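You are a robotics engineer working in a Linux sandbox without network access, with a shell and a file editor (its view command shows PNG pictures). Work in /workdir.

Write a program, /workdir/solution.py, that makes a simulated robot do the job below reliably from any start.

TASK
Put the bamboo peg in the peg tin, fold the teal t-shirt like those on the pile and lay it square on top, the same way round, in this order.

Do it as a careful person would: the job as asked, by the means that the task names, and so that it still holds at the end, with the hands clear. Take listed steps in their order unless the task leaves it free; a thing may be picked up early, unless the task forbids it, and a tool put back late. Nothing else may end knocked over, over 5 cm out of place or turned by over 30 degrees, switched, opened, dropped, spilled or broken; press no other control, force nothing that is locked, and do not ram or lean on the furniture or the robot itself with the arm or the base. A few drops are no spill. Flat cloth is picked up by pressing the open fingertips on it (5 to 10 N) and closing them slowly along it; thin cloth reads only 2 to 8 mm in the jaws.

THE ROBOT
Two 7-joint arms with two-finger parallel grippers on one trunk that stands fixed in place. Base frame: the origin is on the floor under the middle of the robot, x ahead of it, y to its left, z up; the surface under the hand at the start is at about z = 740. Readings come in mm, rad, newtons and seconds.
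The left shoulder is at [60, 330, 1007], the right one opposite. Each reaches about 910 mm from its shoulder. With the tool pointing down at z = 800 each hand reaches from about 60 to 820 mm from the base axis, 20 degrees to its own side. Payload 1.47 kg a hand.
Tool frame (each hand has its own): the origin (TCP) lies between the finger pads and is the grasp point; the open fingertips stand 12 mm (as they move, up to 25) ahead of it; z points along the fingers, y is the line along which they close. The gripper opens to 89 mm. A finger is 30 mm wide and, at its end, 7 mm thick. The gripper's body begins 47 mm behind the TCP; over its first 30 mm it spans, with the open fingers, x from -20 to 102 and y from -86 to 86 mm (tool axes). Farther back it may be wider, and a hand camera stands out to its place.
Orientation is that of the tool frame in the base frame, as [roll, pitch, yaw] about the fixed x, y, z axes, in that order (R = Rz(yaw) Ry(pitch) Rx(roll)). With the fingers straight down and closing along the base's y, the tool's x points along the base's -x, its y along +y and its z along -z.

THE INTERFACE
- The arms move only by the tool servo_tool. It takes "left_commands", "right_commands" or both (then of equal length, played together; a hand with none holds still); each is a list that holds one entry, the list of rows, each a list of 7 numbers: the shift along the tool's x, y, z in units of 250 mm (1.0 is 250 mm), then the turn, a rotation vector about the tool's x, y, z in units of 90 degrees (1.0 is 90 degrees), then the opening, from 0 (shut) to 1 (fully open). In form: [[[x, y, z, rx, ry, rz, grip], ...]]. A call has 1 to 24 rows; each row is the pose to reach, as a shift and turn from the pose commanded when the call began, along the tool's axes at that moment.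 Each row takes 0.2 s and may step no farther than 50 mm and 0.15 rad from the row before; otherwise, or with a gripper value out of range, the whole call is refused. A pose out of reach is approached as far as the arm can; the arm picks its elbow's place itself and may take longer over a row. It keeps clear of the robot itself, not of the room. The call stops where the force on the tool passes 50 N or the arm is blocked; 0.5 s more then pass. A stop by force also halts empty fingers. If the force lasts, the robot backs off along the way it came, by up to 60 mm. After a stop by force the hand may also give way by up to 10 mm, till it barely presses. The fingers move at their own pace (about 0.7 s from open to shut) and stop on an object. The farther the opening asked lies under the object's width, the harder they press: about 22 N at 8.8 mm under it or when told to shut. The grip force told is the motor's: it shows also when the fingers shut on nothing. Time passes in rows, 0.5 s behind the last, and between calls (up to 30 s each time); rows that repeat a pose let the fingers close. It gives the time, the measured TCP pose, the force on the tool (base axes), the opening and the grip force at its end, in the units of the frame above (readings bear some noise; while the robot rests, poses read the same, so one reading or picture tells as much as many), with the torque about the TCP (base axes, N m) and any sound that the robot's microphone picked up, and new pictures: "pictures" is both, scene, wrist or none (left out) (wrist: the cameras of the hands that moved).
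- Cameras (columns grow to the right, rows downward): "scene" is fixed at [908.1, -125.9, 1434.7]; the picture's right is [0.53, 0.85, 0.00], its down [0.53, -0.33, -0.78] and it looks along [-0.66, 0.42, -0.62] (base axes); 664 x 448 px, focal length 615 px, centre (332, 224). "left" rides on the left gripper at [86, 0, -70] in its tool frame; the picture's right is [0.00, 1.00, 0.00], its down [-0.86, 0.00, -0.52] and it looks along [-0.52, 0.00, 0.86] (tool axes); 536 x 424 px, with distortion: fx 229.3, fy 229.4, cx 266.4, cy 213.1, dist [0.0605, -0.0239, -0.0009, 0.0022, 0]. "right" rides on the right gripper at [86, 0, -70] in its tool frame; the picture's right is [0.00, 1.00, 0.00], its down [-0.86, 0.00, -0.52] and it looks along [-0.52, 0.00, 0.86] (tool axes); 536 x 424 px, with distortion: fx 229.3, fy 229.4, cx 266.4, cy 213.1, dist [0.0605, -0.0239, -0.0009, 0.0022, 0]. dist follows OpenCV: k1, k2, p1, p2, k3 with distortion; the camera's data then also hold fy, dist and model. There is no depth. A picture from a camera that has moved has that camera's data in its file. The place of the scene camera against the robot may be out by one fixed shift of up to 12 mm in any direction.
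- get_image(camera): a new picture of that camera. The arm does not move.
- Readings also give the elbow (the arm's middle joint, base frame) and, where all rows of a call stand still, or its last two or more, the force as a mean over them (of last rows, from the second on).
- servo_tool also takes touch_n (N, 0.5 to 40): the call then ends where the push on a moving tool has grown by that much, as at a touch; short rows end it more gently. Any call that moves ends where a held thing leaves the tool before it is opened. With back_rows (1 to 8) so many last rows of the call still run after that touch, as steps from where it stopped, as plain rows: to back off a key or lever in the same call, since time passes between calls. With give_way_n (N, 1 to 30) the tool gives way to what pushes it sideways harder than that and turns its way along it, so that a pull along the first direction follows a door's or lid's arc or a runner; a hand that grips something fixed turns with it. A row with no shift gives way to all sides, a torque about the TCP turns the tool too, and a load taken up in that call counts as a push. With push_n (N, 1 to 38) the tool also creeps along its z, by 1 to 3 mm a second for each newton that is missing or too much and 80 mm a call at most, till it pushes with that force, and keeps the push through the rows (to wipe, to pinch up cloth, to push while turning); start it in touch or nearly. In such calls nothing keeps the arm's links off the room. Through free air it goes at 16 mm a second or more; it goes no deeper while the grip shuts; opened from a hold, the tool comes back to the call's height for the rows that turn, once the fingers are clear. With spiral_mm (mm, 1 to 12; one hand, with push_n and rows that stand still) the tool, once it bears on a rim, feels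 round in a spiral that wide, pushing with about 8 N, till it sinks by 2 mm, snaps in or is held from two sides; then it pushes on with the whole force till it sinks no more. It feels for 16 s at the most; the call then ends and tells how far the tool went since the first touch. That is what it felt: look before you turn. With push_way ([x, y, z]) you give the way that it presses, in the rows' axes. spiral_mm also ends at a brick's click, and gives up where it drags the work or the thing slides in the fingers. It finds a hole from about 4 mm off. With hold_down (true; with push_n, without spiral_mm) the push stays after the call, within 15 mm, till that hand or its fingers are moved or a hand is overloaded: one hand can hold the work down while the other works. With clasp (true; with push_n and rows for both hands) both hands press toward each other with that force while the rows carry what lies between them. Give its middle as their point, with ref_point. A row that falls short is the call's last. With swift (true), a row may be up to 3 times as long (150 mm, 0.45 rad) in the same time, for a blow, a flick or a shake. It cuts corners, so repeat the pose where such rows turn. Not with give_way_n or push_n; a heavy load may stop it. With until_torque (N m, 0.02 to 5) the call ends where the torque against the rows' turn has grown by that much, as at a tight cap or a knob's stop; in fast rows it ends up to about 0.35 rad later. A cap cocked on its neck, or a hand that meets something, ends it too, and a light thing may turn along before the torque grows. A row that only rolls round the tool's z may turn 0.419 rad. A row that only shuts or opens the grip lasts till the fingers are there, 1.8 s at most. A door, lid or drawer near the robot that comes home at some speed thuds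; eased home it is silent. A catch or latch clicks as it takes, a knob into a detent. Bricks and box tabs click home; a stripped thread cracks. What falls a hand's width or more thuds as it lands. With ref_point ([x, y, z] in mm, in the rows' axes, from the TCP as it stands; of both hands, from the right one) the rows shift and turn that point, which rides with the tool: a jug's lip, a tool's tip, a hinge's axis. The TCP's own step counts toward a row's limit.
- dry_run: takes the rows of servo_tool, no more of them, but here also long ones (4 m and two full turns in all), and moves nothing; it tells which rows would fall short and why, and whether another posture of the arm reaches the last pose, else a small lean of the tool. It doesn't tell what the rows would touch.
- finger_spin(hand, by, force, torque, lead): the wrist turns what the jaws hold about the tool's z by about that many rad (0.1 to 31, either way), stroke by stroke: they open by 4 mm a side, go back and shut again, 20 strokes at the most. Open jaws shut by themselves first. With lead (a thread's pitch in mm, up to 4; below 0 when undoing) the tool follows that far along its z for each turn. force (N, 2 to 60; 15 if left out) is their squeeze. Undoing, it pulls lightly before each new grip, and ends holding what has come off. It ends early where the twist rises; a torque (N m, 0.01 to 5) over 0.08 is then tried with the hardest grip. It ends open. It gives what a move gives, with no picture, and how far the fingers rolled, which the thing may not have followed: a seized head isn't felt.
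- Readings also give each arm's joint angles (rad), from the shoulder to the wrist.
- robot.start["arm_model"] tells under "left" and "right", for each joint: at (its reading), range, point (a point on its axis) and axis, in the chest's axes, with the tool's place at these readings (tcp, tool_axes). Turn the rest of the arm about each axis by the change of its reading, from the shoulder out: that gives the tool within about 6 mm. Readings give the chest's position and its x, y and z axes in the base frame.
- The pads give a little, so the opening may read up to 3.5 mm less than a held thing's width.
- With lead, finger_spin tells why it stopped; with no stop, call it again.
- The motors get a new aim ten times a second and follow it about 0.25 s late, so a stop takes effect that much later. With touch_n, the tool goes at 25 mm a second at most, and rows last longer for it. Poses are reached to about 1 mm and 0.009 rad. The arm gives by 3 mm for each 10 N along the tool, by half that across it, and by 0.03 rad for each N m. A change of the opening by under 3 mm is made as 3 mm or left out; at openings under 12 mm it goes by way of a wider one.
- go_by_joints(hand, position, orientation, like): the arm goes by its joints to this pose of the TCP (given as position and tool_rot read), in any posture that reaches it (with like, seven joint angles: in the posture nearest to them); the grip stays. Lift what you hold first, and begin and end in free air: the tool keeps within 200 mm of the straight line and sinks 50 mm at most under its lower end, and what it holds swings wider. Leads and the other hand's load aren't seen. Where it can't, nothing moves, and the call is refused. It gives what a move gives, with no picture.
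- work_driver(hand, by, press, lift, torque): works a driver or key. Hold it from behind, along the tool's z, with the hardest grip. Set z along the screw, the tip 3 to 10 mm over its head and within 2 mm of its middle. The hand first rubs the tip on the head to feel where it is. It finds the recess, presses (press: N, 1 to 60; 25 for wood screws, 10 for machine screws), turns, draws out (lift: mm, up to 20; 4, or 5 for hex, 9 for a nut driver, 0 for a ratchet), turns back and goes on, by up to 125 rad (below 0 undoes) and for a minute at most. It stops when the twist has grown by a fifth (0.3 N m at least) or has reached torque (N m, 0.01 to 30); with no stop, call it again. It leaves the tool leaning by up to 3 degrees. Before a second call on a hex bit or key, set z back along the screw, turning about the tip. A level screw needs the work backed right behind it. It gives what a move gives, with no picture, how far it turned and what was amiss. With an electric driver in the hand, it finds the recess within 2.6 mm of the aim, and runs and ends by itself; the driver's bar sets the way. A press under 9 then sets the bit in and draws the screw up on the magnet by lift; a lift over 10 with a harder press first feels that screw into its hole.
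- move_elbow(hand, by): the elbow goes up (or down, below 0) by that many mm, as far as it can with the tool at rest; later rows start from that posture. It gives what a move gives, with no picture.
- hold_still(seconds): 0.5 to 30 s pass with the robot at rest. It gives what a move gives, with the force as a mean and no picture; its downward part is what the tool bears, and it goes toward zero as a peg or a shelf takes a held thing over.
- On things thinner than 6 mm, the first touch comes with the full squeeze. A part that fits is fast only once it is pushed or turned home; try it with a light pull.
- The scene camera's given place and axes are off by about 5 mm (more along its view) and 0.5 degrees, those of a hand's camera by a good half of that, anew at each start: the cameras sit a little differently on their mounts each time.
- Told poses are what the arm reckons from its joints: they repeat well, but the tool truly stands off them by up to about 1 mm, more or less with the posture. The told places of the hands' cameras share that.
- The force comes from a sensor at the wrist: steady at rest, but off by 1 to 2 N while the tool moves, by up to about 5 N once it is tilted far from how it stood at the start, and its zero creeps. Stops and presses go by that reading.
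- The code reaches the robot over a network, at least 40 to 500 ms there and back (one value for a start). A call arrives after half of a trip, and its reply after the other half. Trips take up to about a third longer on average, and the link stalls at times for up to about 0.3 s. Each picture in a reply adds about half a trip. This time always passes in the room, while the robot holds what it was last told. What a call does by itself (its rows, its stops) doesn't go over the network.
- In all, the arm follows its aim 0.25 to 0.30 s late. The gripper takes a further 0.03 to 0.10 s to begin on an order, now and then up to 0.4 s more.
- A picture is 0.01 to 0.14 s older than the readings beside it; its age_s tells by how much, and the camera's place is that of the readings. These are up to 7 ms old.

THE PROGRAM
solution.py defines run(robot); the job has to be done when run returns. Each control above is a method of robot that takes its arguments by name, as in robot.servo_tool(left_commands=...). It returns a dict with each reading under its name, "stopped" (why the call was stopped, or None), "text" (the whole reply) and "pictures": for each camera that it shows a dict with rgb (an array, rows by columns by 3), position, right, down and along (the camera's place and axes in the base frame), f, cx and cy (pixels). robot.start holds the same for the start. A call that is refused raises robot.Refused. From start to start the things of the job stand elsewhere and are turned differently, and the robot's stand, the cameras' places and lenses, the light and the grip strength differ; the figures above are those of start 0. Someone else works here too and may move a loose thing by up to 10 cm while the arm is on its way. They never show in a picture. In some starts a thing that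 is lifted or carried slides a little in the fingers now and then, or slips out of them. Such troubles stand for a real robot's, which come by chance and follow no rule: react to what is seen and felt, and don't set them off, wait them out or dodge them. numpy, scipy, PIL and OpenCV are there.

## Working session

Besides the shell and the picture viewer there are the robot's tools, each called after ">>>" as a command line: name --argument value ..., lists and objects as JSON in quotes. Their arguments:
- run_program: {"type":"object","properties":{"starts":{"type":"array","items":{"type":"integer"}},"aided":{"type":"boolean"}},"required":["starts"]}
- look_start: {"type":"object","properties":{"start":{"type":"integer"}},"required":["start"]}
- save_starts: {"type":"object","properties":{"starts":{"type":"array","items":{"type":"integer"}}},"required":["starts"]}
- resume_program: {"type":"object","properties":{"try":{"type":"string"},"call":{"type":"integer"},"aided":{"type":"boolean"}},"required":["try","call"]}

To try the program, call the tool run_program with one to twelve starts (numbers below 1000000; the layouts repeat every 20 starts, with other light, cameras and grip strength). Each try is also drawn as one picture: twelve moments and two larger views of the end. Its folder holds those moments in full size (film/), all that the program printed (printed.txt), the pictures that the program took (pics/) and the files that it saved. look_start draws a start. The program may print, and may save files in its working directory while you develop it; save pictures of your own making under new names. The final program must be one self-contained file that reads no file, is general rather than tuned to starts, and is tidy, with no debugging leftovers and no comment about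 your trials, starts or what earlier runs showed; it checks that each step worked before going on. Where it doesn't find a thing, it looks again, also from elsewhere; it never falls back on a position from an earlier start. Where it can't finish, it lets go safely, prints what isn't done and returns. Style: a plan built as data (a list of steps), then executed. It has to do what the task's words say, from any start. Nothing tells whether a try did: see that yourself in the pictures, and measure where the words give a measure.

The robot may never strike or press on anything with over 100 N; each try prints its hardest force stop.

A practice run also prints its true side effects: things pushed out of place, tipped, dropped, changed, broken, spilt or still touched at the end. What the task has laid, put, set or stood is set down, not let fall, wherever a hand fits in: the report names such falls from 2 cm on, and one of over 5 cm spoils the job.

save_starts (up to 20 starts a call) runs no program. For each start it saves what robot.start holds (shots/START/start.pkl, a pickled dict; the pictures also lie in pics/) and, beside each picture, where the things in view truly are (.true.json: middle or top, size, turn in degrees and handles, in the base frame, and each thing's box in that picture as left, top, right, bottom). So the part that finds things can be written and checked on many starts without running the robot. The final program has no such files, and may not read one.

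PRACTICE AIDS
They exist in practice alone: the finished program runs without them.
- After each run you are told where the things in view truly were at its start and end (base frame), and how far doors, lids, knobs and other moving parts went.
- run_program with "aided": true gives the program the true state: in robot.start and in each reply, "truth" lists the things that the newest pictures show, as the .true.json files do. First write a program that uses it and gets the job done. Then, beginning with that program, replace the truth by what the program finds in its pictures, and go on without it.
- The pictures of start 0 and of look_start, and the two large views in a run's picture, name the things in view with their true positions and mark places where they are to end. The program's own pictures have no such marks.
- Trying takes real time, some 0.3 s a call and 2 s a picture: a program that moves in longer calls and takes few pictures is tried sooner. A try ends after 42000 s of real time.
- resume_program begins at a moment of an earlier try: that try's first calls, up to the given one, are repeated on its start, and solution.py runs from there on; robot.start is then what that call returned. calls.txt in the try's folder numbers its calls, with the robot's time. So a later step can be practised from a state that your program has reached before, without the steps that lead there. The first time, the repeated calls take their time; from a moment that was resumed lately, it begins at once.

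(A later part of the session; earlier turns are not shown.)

```bash
cd /workdir; ls; ls dev runs | head -150; cat dev/e6.py
```

```text
dev
lst.py
mont.py
pics
runs
shots
solution.py
start0
v
dev:
common.py
e1.py
e2.py
e3.py
e4.py
e5.py
e6.py
fake.py
h1.py
kin.py
layouts.py
lib0.py
lib1.py
see.py
show.py
things.py
vis.py

runs:
002_start4
003_start11
003_start4
003_start5
003_start9
004_start25
004_start29
004_start45
004_start49
004_start5
004_start65
004_start69
004_start85
004_start89
004_start9
005_start16
005_start19
005_start2
005_start22
005_start24
005_start25
005_start29
005_start36
005_start39
005_start4
005_start5
005_start9
006_start100
006_start101
006_start102
006_start103
006_start104
006_start105
006_start106
006_start107
006_start108
006_start109
007_start120
007_start121
007_start122
007_start123
007_start124
007_start125
007_start126
007_start127
007_start128
007_start129
007_start136
007_start140
008_start200
008_start201
008_start205
008_start209
008_start216
008_start220
008_start225
008_start229
008_start236
008_start240
008_start245
008_start249
FAKE=os.getcwd().startswith('/tmp')
VAR={ # side, heap pinch, hem grip, sleeve grip, T, transfer (lean, opening)
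 200:(1,'rot','keep','cuff',88,(10,.6)), 220:(1,'rot','new','cuff',82,(25,.6)), 205:(1,'rot','new','mid',88,(10,.75)), 225:(1,'rot','keep','mid',82,(25,.75)),
 209:(1,'rot','new','shoulder',88,(18,.6)), 229:(1,'rot','new','cuffmid',88,(18,.5)), 201:(1,'rot','keep','top',82,(18,.75)),
 240:(-1,'rot','new','cuff',88,(18,.6)), 245:(-1,'norot','keep','cuff',82,(10,.6)), 249:(-1,'xrot','new','mid',82,(25,.6)), 216:(-1,'xnorot','new','top',88,(10,.75)), 236:(-1,'xrot','keep','cuffmid',82,(25,.5))}
AXIS=np.array([-.52,-.85])
GRIPS=dict(cuff=((125,245),AXIS,5),cuffmid=((150,232),AXIS,5),mid=((104,200),(0,-1),None),shoulder=((80,163),(0,-1),None),top=((85,212),(.85,-.52),5),hem=((410,163),(0,-1),4))
G=.45
def yaw_k(k,d): return -180+k*d
def arms(k): return ('left','right')[::k]
def hang6(b,V,k,how):
    catcher,holder=arms(k); own=b.own()[2 if k>0 else 3]; C=corners(cloth_outline(V,b.pile)); log('corners',[(c[0],round(c[2])) for c in C[:5]])
    tip,n,_=min(C,key=lambda c:np.linalg.norm(c[0]-own[:2])); top=np.array([430,-10*k,1470.])
    if k>0: q,anchor=P((*(tip+n*19),0),wrap(angle(n),heading(holder,tip)-180),g=.55),(0,0)
    elif how[0]=='x': q,anchor=P((*(tip+[12,-11]),0),-90 if how=='xrot' else -270,g=.45),(1,0)
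    else: q,anchor=P((*(tip+n*14),0),wrap(angle(n),-90 if how=='rot' else -270,180),g=.45),(0,0)
    b.move(**{catcher:[P((430,330*k,1100),yaw_k(k,45),g=1),P((340,250*k,1040),yaw_k(k,90),(0,-75*k),.8)],holder:mod(q,z=920)},tag='turn')
    pinch(b,'heap',z=740,**{holder:(q,anchor)}); y0,y1=q[3],yaw_k(k,90); xy=q[:2]
    b.move(**{holder:[P((*xy,980),y0),P((440,top[1],1200),y0+(y1-y0)*.4,(0,15*k)),P((430,top[1],1380),y0+(y1-y0)*.95,(0,50*k)),P(top,y1,(0,80*k))]},tag='lift',hold=6)
    return top
def catch6(b,top,k):
    h=arms(k)[0]; yaw,lean=yaw_k(k,90),(0,-75*k)
    for i,p in enumerate([(340,250,1040),(380,230,900),(450,230,990)]): b.move(**{h:P(np.array(p)*[1,k,1],yaw,lean,.8)},tag=f'hang{i}',pictures='wrist')
    own=b.own(); p=own[:2][own[:2,2].argmin()]
    if FAKE: p=top-[40,-30*k,485]
    z=frame(P(p,yaw,lean))[1][:,2]; up=(top-p)/np.linalg.norm(top-p)
    b.move(**{h:P(p-z*90-[0,0,35],yaw,lean,.8)},tag='near',pictures='wrist'); own=b.own()
    if not FAKE: p=own[:2][own[:2,2].argmin()]
    q=P(p+up*14+z*15,yaw,lean,.8); b.move(**{h:[mod(q,dz=-50),mod(q,dz=-25),q,mod(q,dz=.3),*[mod(q,g=0,dz=.3*i) for i in range(4)]]},tag='catch',pictures='wrist')
    return np.linalg.norm(p+up*14-top)
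def lay6(b,span,k,c,keep):
    catcher,holder=arms(k); R0,L0=b.q[holder],b.q[catcher]; way=[[],[]]; m0=(R0[:3]+L0[:3])/2
    for f in (0.25,0.5,0.75,1):
        u=np.array([0,-k*np.sin(f*np.pi/2),np.cos(f*np.pi/2)])*(span-25)/2; m=m0+(np.array([490,c,1150])-m0)*f-[0,0,25*np.sin(f*np.pi)]
        way[0].append(P(m-u,L0[3],(0,L0[5]+(-12*k-L0[5])*f))); way[1].append(P(m+u,R0[3],(0,R0[5]+(40*k-R0[5])*f)))
    w=span/2-3; path=[(630,1070,28),(625,980,20),(490,835,10),(335,756,5)]
    b.move(**{catcher:way[0]+[P((x,c+k*w,z),L0[3],(0,-k*t*.4)) for x,z,t in path],holder:way[1]+[P((x,c-k*w,z+6),R0[3],(0,k*t)) for x,z,t in path]},tag='lay1')
    release(b,'rel1',g=.45,pictures=None,**{holder:(0,-12*k)},**({} if keep else {catcher:(0,15*k)}))
def look6(b,tag,c,x=490,hands=HANDS):
    b.move(**{h:[mod(b.q[h],z=max(b.q[h][2],860)),P((x,c+k*150*(len(hands)-1),1150),-180,g=1)] for h,k in (('left',1),('right',-1)) if h in hands},tag=tag,pictures='both')
    return [balanced(b.last['pictures'][h],b.gains[h]) for h in hands]
def grip_at(to_table,name,shift,yaw_mid):
    e,n,inset=GRIPS[name]; e,n=np.array(e,float),np.array(n,float); c=e+n*(inset or 0); p,p2=to_table(np.array([c,c+n]))+shift; d=(p2-p)/np.linalg.norm(p2-p)
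    exit_=c+n*G*42; q=P((*p,0),wrap(angle(d)+90,yaw_mid,180),g=G)
    return (q,d if inset else (0,0)),(exit_ if inset else np.array([e[0],exit_[1]]))
def snap(m,p,limit=30):
    c=min(corners(m),key=lambda c:np.linalg.norm(c[0]-p)); d=c[0]-c[1]*3-p
    log('      snap',p,d); return d if np.linalg.norm(d)<limit else np.zeros(2)
def held(b,tag,T):
    pinch(b,tag,**T)
    for _ in range(1):
        miss={h:(mod(q,d=np.array(n)*8),n) for h,(q,n) in T.items() if width(b,h)<.8}
        if miss: pinch(b,tag+'2',**miss)
    if min(width(b,h) for h in T)<.8: raise RuntimeError('empty '+tag)
def fold_way(S,k,s,tau,T,phis,yaw,out_lean=12,in_lean=28):
    r=tau-T-6; v=unit(S[2]+90)*k; out=[]
    for phi in np.radians(phis):
        out.append(P((*place(S,(s,k*(T+6+r*np.cos(phi)))),745+.85*r*np.sin(phi)+8*phi/np.pi),yaw,-v*np.cos(phi)*(in_lean if phi>1.57 else out_lean)))
    return out
def side_hang(b,V,k,c,keep,grip,T):
    hem,sleeve=arms(k); S=b.spot; m=cloth_outline(V,b.pile); err,pose,fold=fit_shirt(m); log('fit',round(err,3),pose,fold)
    if FAKE: pose,fold=np.array([538,c-193*k,143.*k]),None
    elif err>.2 or fold is None: raise RuntimeError('no diagonal')
    side=max((1,-1),key=lambda j:folded(fold,place(pose,[(110,253*j)]))[0,0]); to=lambda st:folded(fold,place(pose,st*[1,side]))
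    axis=angle(np.diff(to(np.array([(100,200.),(110,200)])),axis=0)[0]); y0=-180+axis; log('axis',axis)
    Tg={}; Tg[sleeve],es=grip_at(to,grip,snap(m,to(np.array([(110,253.)]))[0]),y0); eh=np.array([414,152.])
    if not keep: Tg[hem],eh=grip_at(to,'hem',snap(m,to(np.array([(428,163.)]))[0],45),y0)
    b.move(**{h:mod(q,z=880) for h,(q,n) in Tg.items()},tag='over'); held(b,'side',Tg)
    ph,ps=b.q[hem][:2],b.q[sleeve][:2]; gs=GRIPS[grip]; dt=es[1]-eh[1]; d=np.linalg.norm(ph-ps); ds=np.sqrt(d*d-(dt+(0 if gs[2] else G*42))**2)-3; log('ds',ds,'model',eh[0]-es[0])
    es[0]=eh[0]-ds; mid=(ph+ps)/2; yh,ys=b.q[hem][3],b.q[sleeve][3]; ye=-180+S[2]; v=unit(S[2]+90)*k; W={hem:[],sleeve:[]}
    def air(xy,z,a,f):
        for h,j,y in ((hem,1,yh),(sleeve,-1,ys)): W[h].append(P((*(xy+unit(a)*j*ds/2),z+dt*(j<0)),y+(ye-y)*f))
    goal=place(S,(eh[0]-ds/2,-k*235)); turn=S[2]+12*k-axis; high=740+eh[1]+253+15
    air(mid-unit(axis-90*k)*40,880,axis,0); air(mid*.6+np.array([470,c])*.4,high-90,axis+turn*.2,.2); air(np.array([470,c*.6]),high+10,axis+turn*.5,.5); air((goal+[470,0])/2,high+10,axis+turn*.8,.8); air(goal,high,axis+turn,1)
    b.move(**W,tag='sideup',hold=2,pictures='both'); W={hem:[],sleeve:[]}
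    for tc,phi,slide in ((-163,85,25),(-60,65,18),(30,45,0),(70,36,-12)):
        for h,(s,tau) in ((hem,eh),(sleeve,es)):
            W[h].append(P((*place(S,(s,k*(tc-slide+(tau-tc)*unit(phi)[0]))),744+(tau-tc)*unit(phi)[1]),ye,-v*(90-phi)*(.15 if h==hem else -.25)))
    b.move(**W,tag='sidelay',speed=40,pictures='both')
    b.move(**{h:fold_way(S,k,s,tau,T,range(50,181,13),ye,*((10,28) if h==hem else (-18,28))) for h,(s,tau) in ((hem,eh),(sleeve,es))},tag='flap1',pictures='both')
    release(b,'flap1_rel',pictures=None,**{h:-v*28 for h in HANDS})
def flap2(b,V,k,grip,T):
    hem,sleeve=arms(k); k=-k; S=b.spot.copy(); m=cloth_outline(V,b.pile); st=local(S,np.c_[GX[m],GY[m]])*[1,k]; profile(b,V,S)
    if not FAKE:
        rows=np.arange(240,390,15); edge=np.array([st[abs(st[:,0]-s)<5,1].max() for s in rows]); c1,c0=np.polyfit(rows,edge,1); end=np.percentile(st[(st[:,1]>60)&(st[:,1]<150),0],99.5)
        a=S[2]+k*np.degrees(np.arctan(c1)); S=np.r_[place(S,(end,k*(c0+c1*end)))-place(np.r_[0,0,a],(428,163*k)),a]; log('pose',S,'planned',b.spot)
    to=lambda p:place(S,p*[1,k]); ye=-180+S[2]; Tg={}
    Tg[sleeve],es=grip_at(to,grip,snap(m,to(np.array([110,253.]))),ye); Tg[hem],eh=grip_at(to,'hem',0,ye)
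    held(b,'flap2',Tg); v=unit(S[2]+90)*k
    b.move(**{h:fold_way(S,k,s,tau,T,range(24,181,13),ye,*((10,28) if h==hem else (10,8))) for h,(s,tau) in ((hem,eh),(sleeve,es))},tag='flap2',pictures='both')
    release(b,'flap2_rel',pictures=None,**{h:-v*28 for h in HANDS}); return S
def half6(b,S,st):
    s1=np.percentile(st[:,0],99.3); s0=st[:,0].min(); end=st[(st[:,0]>s1-45)&(st[:,0]<s1-15),1]; up=st[(st[:,0]>50)&(st[:,0]<200),1]
    if FAKE: s0,s1,end,up=0,428,np.array([-88,88]),np.array([-88,88])
    u,v,a=unit(S[2]),unit(S[2]+90),S[2]; t0,t1=(end.min()+end.max())/2,np.mean(np.percentile(up,[2,98]))
    T={h:(P((*place(S,(s1-8,t0+k*58)),0),yaw_k(k,90)+a,-v*k*10,.5),-u) for h,k in (('left',1),('right',-1))}; tab=29
    pinch(b,'end',z=742,**T); s=s0+18+tab
    b.move(**{h:arc(b.q[h],(*(b.q[h][:2]+u*(s-s1+tab)+v*(t1-t0)),768),145,12,lean=u*22+T[h][0][4:6]) for h in T},tag='half',pictures='both')
    release(b,'half_rel',pictures=None,**{h:-u*28 for h in T})
def transfer6(b,S,st,lam,g):
    s0,s1=st[:,0].min(),np.percentile(st[:,0],99); mid=st[(st[:,0]>s0+40)&(st[:,0]<s1-30),1]; t0=np.mean(np.percentile(mid,[2,98])); u,v,a=unit(S[2]),unit(S[2]+90),S[2]
    if FAKE: s0,s1,t0=0,216,0
    w=g*89; c,sn=unit(lam); K=(('left',1),('right',-1)); inner=s0-5+w*c; Z=lambda f:742.5+(f*w/2+4)*sn+tip_rise(g*f)*c+3*(1-f)
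    def at(k,f,z,gg): return P((*place(S,(inner-f*w*c/2,t0+k*58)),z),yaw_k(k,90)+a,u*lam-v*k*10,gg)
    b.move(**{h:[at(k,1,900,g),at(k,1,820,g)] for h,k in K},tag='packet_pre')
    b.play({h:[eased(h,q) for q in [at(k,1,z,g) for z in (790,770,Z(1),Z(1))]+[at(k,f,Z(f),g*max(f-.2,0)) for f in (1,.8,.6,.4,.2,.15,.15,.15)]] for h,k in K},'packet_close',pictures='both')
    R=s1-inner; pile=b.pile; U,Vv=unit(pile[2]),unit(pile[2]+90); top=791; L=s1-s0
    b.move(**{h:[mod(b.q[h],z=z,d=u*R*f,lean=-v*k*10) for z,f in ((740+R*.6,.15),(740+R,.6),(top+R+35,.7))] for h,k in K},tag='packetup',speed=35,pictures='both')
    def on(k,s,z,t): return P((*place(pile,(s,k*58)),z),yaw_k(k,90)+pile[2],-U*t-Vv*k*10)
    near=-L/2; b.move(**{h:on(k,near-15,top+R+35,0) for h,k in K},hold=2,tag='overpile',speed=35,pictures='both')
    b.move(**{h:[on(k,near-5+(R+5)*np.sin(t),top+16+(R-10)*np.cos(t),25*t/1.57) for t in np.linspace(0,np.pi/2,8)] for h,k in K},tag='place',speed=35,pictures='both')
    release(b,'place_rel',g=.5,**{h:U*45 for h in HANDS})
    b.move(left=[mod(b.q['left'],z=950),P((*place(pile,(0,330)),900),-90,(0,-60),1)],right=[mod(b.q['right'],z=950),P((*place(pile,(20,0)),1060),-180+pile[2],g=1)],tag='final',pictures='both')
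def run(robot):
    np.set_printoptions(precision=1,suppress=True); b=Bot(robot); k,how,keep,grip,T,tr=v=VAR[startno()]; log(v); keep=keep=='keep'
    V=survey(b); edge=rect(b.pile,BOARD)[:,1].max(); c=max(edge+275,40) if k>0 else max(edge+125,0); a=12.*k; b.spot=np.r_[np.array([445,c])-unit(a)*214,a]; log('spot',b.spot)
    cd=max(edge+275,20); top=hang6(b,V,k,how)
    if width(b,arms(k)[1])<.8: return
    for i in range(2):
        span=catch6(b,top,k)
        if width(b,arms(k)[0])>1: break
        h=arms(k)[0]; b.move(**{h:[mod(b.q[h],g=.8,dz=.3*j) for j in range(3)]+[mod(b.q[h],g=.8,dz=-50),mod(b.q[h],g=.8,dz=-50,d=(0,120*k))]},tag='again')
    else: return
    log('span',span); lay6(b,span,k,cd,keep); V=look6(b,'look1',cd-20*k,520,arms(k)[1:] if keep else HANDS)
    side_hang(b,V,k,cd,keep,grip,T); S=flap2(b,look6(b,'look2',c),k,grip,T)
    half6(b,S,profile(b,look6(b,'look3',c),S)); transfer6(b,S,profile(b,look6(b,'look4',c,400),S),*tr)
```

```bash
cd /workdir; cat dev/lib1.py dev/see.py
```

```text
import time, pickle, json, os
import numpy as np, cv2
from scipy.spatial.transform import Rotation as Rot
_LOG=[]
def log(*a):
    if not _LOG: _LOG.append(open('log.txt','w'))
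    print(*a,file=_LOG[0],flush=True)
def startno(): return int(os.getcwd().split('start')[-1].split('_')[0])
HANDS=('left','right'); TIP=24.5; TABLE=740.
DOWN=np.diag([-1.,1.,-1.])
def P(p,yaw,lean=(0,0),g=0.): return np.array([*p,yaw,*lean,g],float)
def frame(q):
    R=Rot.from_rotvec([q[5],-q[4],0],degrees=True).as_matrix()@Rot.from_euler('z',q[3],degrees=True).as_matrix()@DOWN
    return q[:3]-TIP*R[:,2],R
def unit(a): return np.array([np.cos(np.radians(a)),np.sin(np.radians(a))])
def mod(q,dz=0,g=None,d=(0,0),z=None,lean=None,yaw=None):
    q=q.copy(); q[2]+=dz; q[:2]+=d
    if g is not None: q[6]=g
    if z is not None: q[2]=z
    if lean is not None: q[4:6]=lean
    if yaw is not None: q[3]=yaw
    return q
SHOULDER={'left':np.array([60.,330.,1007.]),'right':np.array([60.,-330.,1007.])}
def heading(h,xy): d=np.asarray(xy[:2])-SHOULDER[h][:2]; return np.degrees(np.arctan2(d[1],d[0]))
def eased(h,q):
    q=q.copy(); out=unit(heading(h,q))
    for _ in range(40):
        r=np.linalg.norm(q[:3]-235*frame(q)[1][:,2]-SHOULDER[h])
        if 250<=r<=688: break
        q[4:6]+=out*(1 if r>688 else -1)
    return q
class Bot:
    def __init__(s,robot):
        s.r=robot; s.last=robot.start; s.n=0; s.calls=0; s.t0=time.time(); s.q={}; s.things={}
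        for h in HANDS:
            s.q[h]=P((0,0,0),0,g=min(1.,robot.start[h+'_grip_width']/88.8)); s.sync(h)
            if s.q[h][6]<0.13: s.q[h][6]=0
            q7=s.last[h+'_joint angles'][6]*(1 if h=='left' else -1); psi=np.degrees(np.arctan2(s.q[h][1]-(330 if h=='left' else -330),s.q[h][0]-60))
            guess=np.degrees(q7)-180+psi; s.q[h][3]+=360*np.round((guess-s.q[h][3])/360)
        s.note()
    def note(s):
        for t in s.last.get('truth') or []:
            if 'centre' in t:
                k=t['name']
                if k.startswith('folded'): k='pile' if t['centre'][2]>770 else 'pile0'
                s.things[k]=t
    def pos(s,h): return np.array(s.last[h+'_position'],float)
    def rot(s,h): return Rot.from_euler('xyz',s.last[h+'_tool_rot']).as_matrix()
    def sync(s,h):
        R=s.rot(h); z=R[:,2]; t=np.degrees(np.arccos(np.clip(-z[2],-1,1))); lean=z[:2]/max(1e-9,np.hypot(*z[:2]))*t
        M=Rot.from_rotvec([lean[1],-lean[0],0],degrees=True).as_matrix().T@R@DOWN
        yaw=np.degrees(np.arctan2(M[1,0],M[0,0])); yaw+=360*np.round((s.q[h][3]-yaw)/360)
        s.q[h]=P(s.pos(h)+TIP*z,yaw,lean,s.q[h][6])
    def say(s,tag):
        L=s.last; s.calls+=1
        log(f"{s.calls} [{tag}] t={L['time']:.1f} wall={time.time()-s.t0:.0f}",*[f"{h[0]}:{np.round(s.q[h][:3]).astype(int).tolist()} F{L[h+'_force']} w{L[h+'_grip_width']}" for h in HANDS],'STOP '+L['stopped'][:70] if L['stopped'] else '')
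        for l in L['text'].split('\n'):
            if 'reach' in l or 'sound' in l or 'heard' in l: log('    !!',l[:220])
    def move(s,left=None,right=None,speed=48.,turn=8.,tag='',hold=0,**kw):
        ways={h:[eased(h,q) for q in (w if isinstance(w,list) else [w])] for h,w in (('left',left),('right',right)) if w is not None}
        cur={h:s.q[h] for h in ways}; rows={h:[] for h in ways}
        for i in range(max(len(w) for w in ways.values())):
            nxt={h:w[min(i,len(w)-1)] for h,w in ways.items()}; k=1
            while True:
                seg={h:[cur[h]+(nxt[h]-cur[h])*j/k for j in range(k+1)] for h in ways}; ok=True
                for h in ways:
                    F=[frame(q) for q in seg[h]]
                    if np.abs(nxt[h]-cur[h])[3:6].max()/k>turn*1.5: ok=False; break
                    for (p,R),(p2,R2) in zip(F,F[1:]):
                        if np.linalg.norm(p2-p)>speed or np.degrees(np.arccos(np.clip((np.trace(R.T@R2)-1)/2,-1,1)))>turn: ok=False
                if ok: break
                k+=1
            for h in ways: rows[h]+=[mod(q,g=nxt[h][6]) for q in seg[h][1:]]
            cur=nxt
        for h in ways: rows[h]+=[rows[h][-1]]*hold
        return s.play(rows,tag,**kw)
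    def play(s,rows,tag='',pictures=None,**kw):
        N=len(next(iter(rows.values())))
        for a in range(0,N,24):
            cmd={}
            for h in rows:
                p0,R0=s.pos(h),s.rot(h); out=[]
                for q in rows[h][a:a+24]:
                    p,R=frame(q); out.append([*map(float,R0.T@(p-p0)/250),*map(float,Rot.from_matrix(R0.T@R).as_rotvec()/(np.pi/2)),float(q[6])])
                cmd[h+'_commands']=[out]; s.q[h]=rows[h][a:a+24][-1]
            if pictures and a+24>=N: cmd['pictures']=pictures
            s.last=s.r.servo_tool(**cmd,**kw); short=False
            for h in rows:
                w=s.q[h]; s.sync(h); short|=np.linalg.norm(w[:3]-s.q[h][:3])>15
            s.say(tag)
            if s.last['stopped'] or short: break
        s.keep(tag)
        return s.last
    def keep(s,tag):
        if s.last.get('pictures'):
            s.note(); pickle.dump(s.last,open(f'obs_{s.n:03d}_{tag}.pkl','wb')); s.n+=1
            t=s.things.get('teal t-shirt')
            if t: log('      obs',s.n-1,'own',np.array(t['own_corners']).astype(int).tolist(),'neck',t['neck'],'open',t['lies_open'],'top',t['top_z'])
    def snap(s,cam,tag=''):
        o=s.r.get_image(camera=cam); s.calls+=1; s.last={**s.last,**o}; s.keep(tag+'_'+cam)
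        return o['pictures'][cam]
    def pinch(s,tag,push=7,z=750,**T):
        s.move(**{h:[mod(q,z=800),mod(q,z=z)] for h,q in T.items()},tag=tag+'_pre')
        rows={}
        for h in T:
            q=s.q[h]; g=T[h][6]; n=np.r_[frame(q)[1][:2,0],0,0,0,0,0]
            gs=[g,g,g,g*.8,g*.6,g*.4,0,0,0]
            rows[h]=[mod(q,g=x)+n*0.3*(i%2) for i,x in enumerate(gs)]
        s.play(rows,tag+'_close',push_n=push,pictures='wrist')
    def own(s): return np.array(s.things['teal t-shirt']['own_corners'],float)
from scipy import ndimage, optimize
CLEAR_ROWS=238
RES=2.0; X0,X1,Y0,Y1=150.,870.,-640.,640.
GX,GY=np.meshgrid(np.arange(X0,X1,RES),np.arange(Y0,Y1,RES),indexing='ij')
HALF=np.array([(13,0),(10,30),(0,52),(9,64),(28,110),(56,165),(110,253),(200,207),(183,163),(428,163),(428,0)],float)
OUTLINE=np.vstack([HALF,HALF[-2:0:-1]*[1,-1]])
def project(pic,P):
    d=np.asarray(P,float)-pic['position']; z=d@pic['along']; ok=z>1; z=np.maximum(z,1)
    x,y=d@pic['right']/z,d@pic['down']/z
    k1,k2,p1,p2,k3=pic.get('dist',np.zeros(5)); r2=x*x+y*y; g=1+r2*(k1+r2*(k2+r2*k3)); ok&=r2<3
    u=pic['f']*(x*g+2*p1*x*y+p2*(r2+2*x*x))+pic['cx']; v=pic.get('fy',pic['f'])*(y*g+p1*(r2+2*y*y)+2*p2*x*y)+pic['cy']
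    return np.where(ok,u,-1e4),np.where(ok,v,-1e4)
def rays(pic,uv):
    K=np.array([[pic['f'],0,pic['cx']],[0,pic.get('fy',pic['f']),pic['cy']],[0,0,1]])
    n=cv2.undistortPoints(np.asarray(uv,float).reshape(-1,1,2),K,np.asarray(pic.get('dist',np.zeros(5)),float))[:,0]
    d=n[:,:1]*pic['right']+n[:,1:]*pic['down']+pic['along']
    return d/np.linalg.norm(d,axis=1,keepdims=True)
def mosaic(pics,z):
    rgb=np.zeros(GX.shape+(3,),np.float32); best=np.full(GX.shape,np.inf)
    for pic in pics:
        u,v=project(pic,np.dstack([GX,GY,np.full(GX.shape,z)]))
        slant=np.hypot(GX-pic['position'][0],GY-pic['position'][1])
        use=(u>1)&(u<pic['rgb'].shape[1]-2)&(v>1)&(v<CLEAR_ROWS)&(slant<best)
        rgb[use]=cv2.remap(pic['rgb'],u.astype('f4'),v.astype('f4'),cv2.INTER_LINEAR)[use]; best[use]=slant[use]
    return rgb,np.isfinite(best)
def tealness(rgb):
    r,g,b=np.moveaxis(cv2.GaussianBlur(rgb.astype(np.float32),(0,0),0.8),-1,0)
    return (np.minimum(g,1.2*b)-r)/(r+g+b+60)
def cloth_mask(rgb):
    t=tealness(rgb); lab,n=ndimage.label(t>0.02); core=np.unique(lab[ndimage.binary_erosion(t>0.10)])
    m=np.isin(lab,core[core>0])&ndimage.binary_dilation(t>0.05,iterations=2)
    return m
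def cells(xy): return (np.asarray(xy,float)-[X0,Y0])/RES
def fill(poly):
    m=np.zeros(GX.shape,np.uint8); cv2.fillPoly(m,[np.round(cells(poly)[:,::-1]*8).astype(np.int32)],1,shift=3); return m>0
def contour(mask):
    c=max(cv2.findContours(mask.astype(np.uint8),cv2.RETR_EXTERNAL,cv2.CHAIN_APPROX_NONE)[0],key=len)[:,0,::-1]
    return ndimage.gaussian_filter1d(c*RES+[X0,Y0],1.0,axis=0,mode='wrap')
def shirt_mask(pics,pile,z=746.):
    rgb,seen=mosaic(pics,z); teal=cloth_mask(rgb)
    if pile is not None: teal&=~pile
    r,g,b=np.moveaxis(rgb,-1,0); pale=(b>0.75*r)&(r>1.5*np.median(r[teal]))&seen
    m=ndimage.binary_opening(ndimage.binary_fill_holes(teal|(pale&ndimage.binary_closing(teal,iterations=12))))
    lab,n=ndimage.label(m); m=lab==1+np.argmax(np.bincount(lab.ravel())[1:])
    inner=ndimage.binary_erosion(m,iterations=3)
    return m,inner&~teal&(r>1.5*np.median(r[teal])),rgb
def place(pose,st):
    st=np.asarray(st,float); return pose[:2]+st[...,:1]*unit(pose[2])+st[...,1:]*unit(pose[2]+90)
def folded(fold,p):
    if fold is None: return p
    n=unit(fold[0]); return p-2*np.maximum(p@n-fold[1],0)[...,None]*n
def dense(poly,step):
    poly=np.vstack([poly,poly[:1]]); s=np.r_[0,np.cumsum(np.linalg.norm(np.diff(poly,axis=0),axis=1))]; t=np.arange(0,s[-1],step)
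    return np.c_[np.interp(t,s,poly[:,0]),np.interp(t,s,poly[:,1])]
def fit_shirt(mask):
    """Pose of the flat template, folded along at most one line, that best covers the mask."""
    edge=contour(mask); mid=edge.mean(0); N=200; res=4.; org=mid-N*res/2
    def draw(*polys,res=res):
        m=np.zeros((int(N*4/res),)*2,np.uint8)
        for p in polys: cv2.fillPoly(m,[np.round((p-org)/res*16).astype(np.int32)],1,shift=4)
        return m
    pts=dense(OUTLINE,6.)
    def model(x,r):
        p=place(x[:3],pts)
        if len(x)==3: return draw(p,res=r)
        n=unit(x[3]); d=p@n-x[4]-mid@n
        return draw(p-np.maximum(d,0)[:,None]*n,p-(d+np.maximum(d,0))[:,None]*n,res=r)
    seen={r:draw(edge,res=r) for r in (4.,2.)}
    def miss(x,r=4.): return cv2.countNonZero(model(x,r)^seen[r])/cv2.countNonZero(seen[r])
    hull=cv2.approxPolyDP(cv2.convexHull(edge.astype(np.float32)),7,True)[:,0].astype(float)
    sides=np.roll(hull,-1,0)-hull; L=np.linalg.norm(sides,axis=1); lines=[None]
    for i in np.argsort(-L)[:3]:
        n=np.array([sides[i,1],-sides[i,0]])/L[i]; n*=np.sign((hull[i]-mid)@n)
        if L[i]>150: lines.append([np.degrees(np.arctan2(n[1],n[0])),(hull[i]-mid)@n+4])
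    seeds=[]
    for line in lines:
        polys=[edge] if line is None else [edge,edge-2*(((edge-mid)@unit(line[0]))-line[1])[:,None]*unit(line[0])]
        area=np.pad(cv2.resize(draw(*polys).astype(np.float32),None,fx=.5,fy=.5,interpolation=cv2.INTER_AREA),25); found=[]
        for a in range(0,360,8):
            p=place(np.array([0,0,a]),OUTLINE); lo=p.min(0); t=np.zeros(tuple((np.ptp(p,axis=0)[::-1]/8+2).astype(int)),np.float32)
            cv2.fillPoly(t,[np.round((p-lo)*2).astype(np.int32)],1,shift=4)
            c=cv2.matchTemplate(area,t,cv2.TM_CCORR); j,i=np.nonzero((c==ndimage.maximum_filter(c,3))&(c>0.97*c.max()))
            for k in np.linspace(0,len(i)-1,min(len(i),8)).astype(int):
                x=np.r_[org+(np.array([i[k],j[k]])-25)*8+2-lo,a,line or []]; found.append((miss(x),x))
        seeds+=sorted(found,key=lambda f:f[0])[:5]
    def polish(x,r,step,n):
        o=optimize.minimize(miss,x,args=(r,),method='Nelder-Mead',options=dict(initial_simplex=np.vstack([x,x+np.diag([1,1,.4,.3,.6][:len(x)])*step]),maxfev=n,xatol=.3,fatol=1e-4))
        return o.fun+0.008*(len(x)>3),o.x
    best=sorted((polish(x,4.,12,160) for _,x in sorted(seeds,key=lambda f:f[0])[:10]),key=lambda f:f[0])[:2]
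    err,x=min((polish(x,2.,5,200) for _,x in best),key=lambda f:f[0])
    return err,x[:3],(None if len(x)==3 else np.array([x[3],x[4]+mid@unit(x[3])]))
def hanging_tips(pic,top):
    """Rays to the downward tips of the cloth that hangs from `top`, with their heights in its plane."""
    lab,n=ndimage.label(ndimage.binary_closing(cloth_mask(pic['rgb']),iterations=2))
    u,v=project(pic,top-np.arange(60,330,10)[:,None]*[0,0,1]); line=np.zeros(lab.shape,np.uint8)
    cv2.polylines(line,[np.c_[u,v][u>-1e3].astype(np.int32)],False,1,30); ids=lab[(line>0)&(lab>0)]
    if not len(ids): return []
    c=max(cv2.findContours((lab==np.bincount(ids).argmax()).astype(np.uint8),cv2.RETR_EXTERNAL,cv2.CHAIN_APPROX_NONE)[0],key=len)[:,0]
    d=rays(pic,ndimage.gaussian_filter1d(c.astype(float),1.2,axis=0,mode='wrap')); n=np.r_[top[:2]-pic['position'][:2],0]
    p=pic['position']+d*(n@n/(d@n))[:,None]; z=p[:,2]
    k=np.nonzero((z==ndimage.minimum_filter1d(z,41,mode='wrap'))&(z<z.min()+70))[0]
    return [(d[i],p[i]) for i in k[np.argsort(z[k])]]
def meet(o1,d1,o2,d2):
    t=np.linalg.lstsq(np.c_[d1,-d2],o2-o1,rcond=None)[0]; a,b=o1+t[0]*d1,o2+t[1]*d2
    return (a+b)/2,np.linalg.norm(a-b)
```

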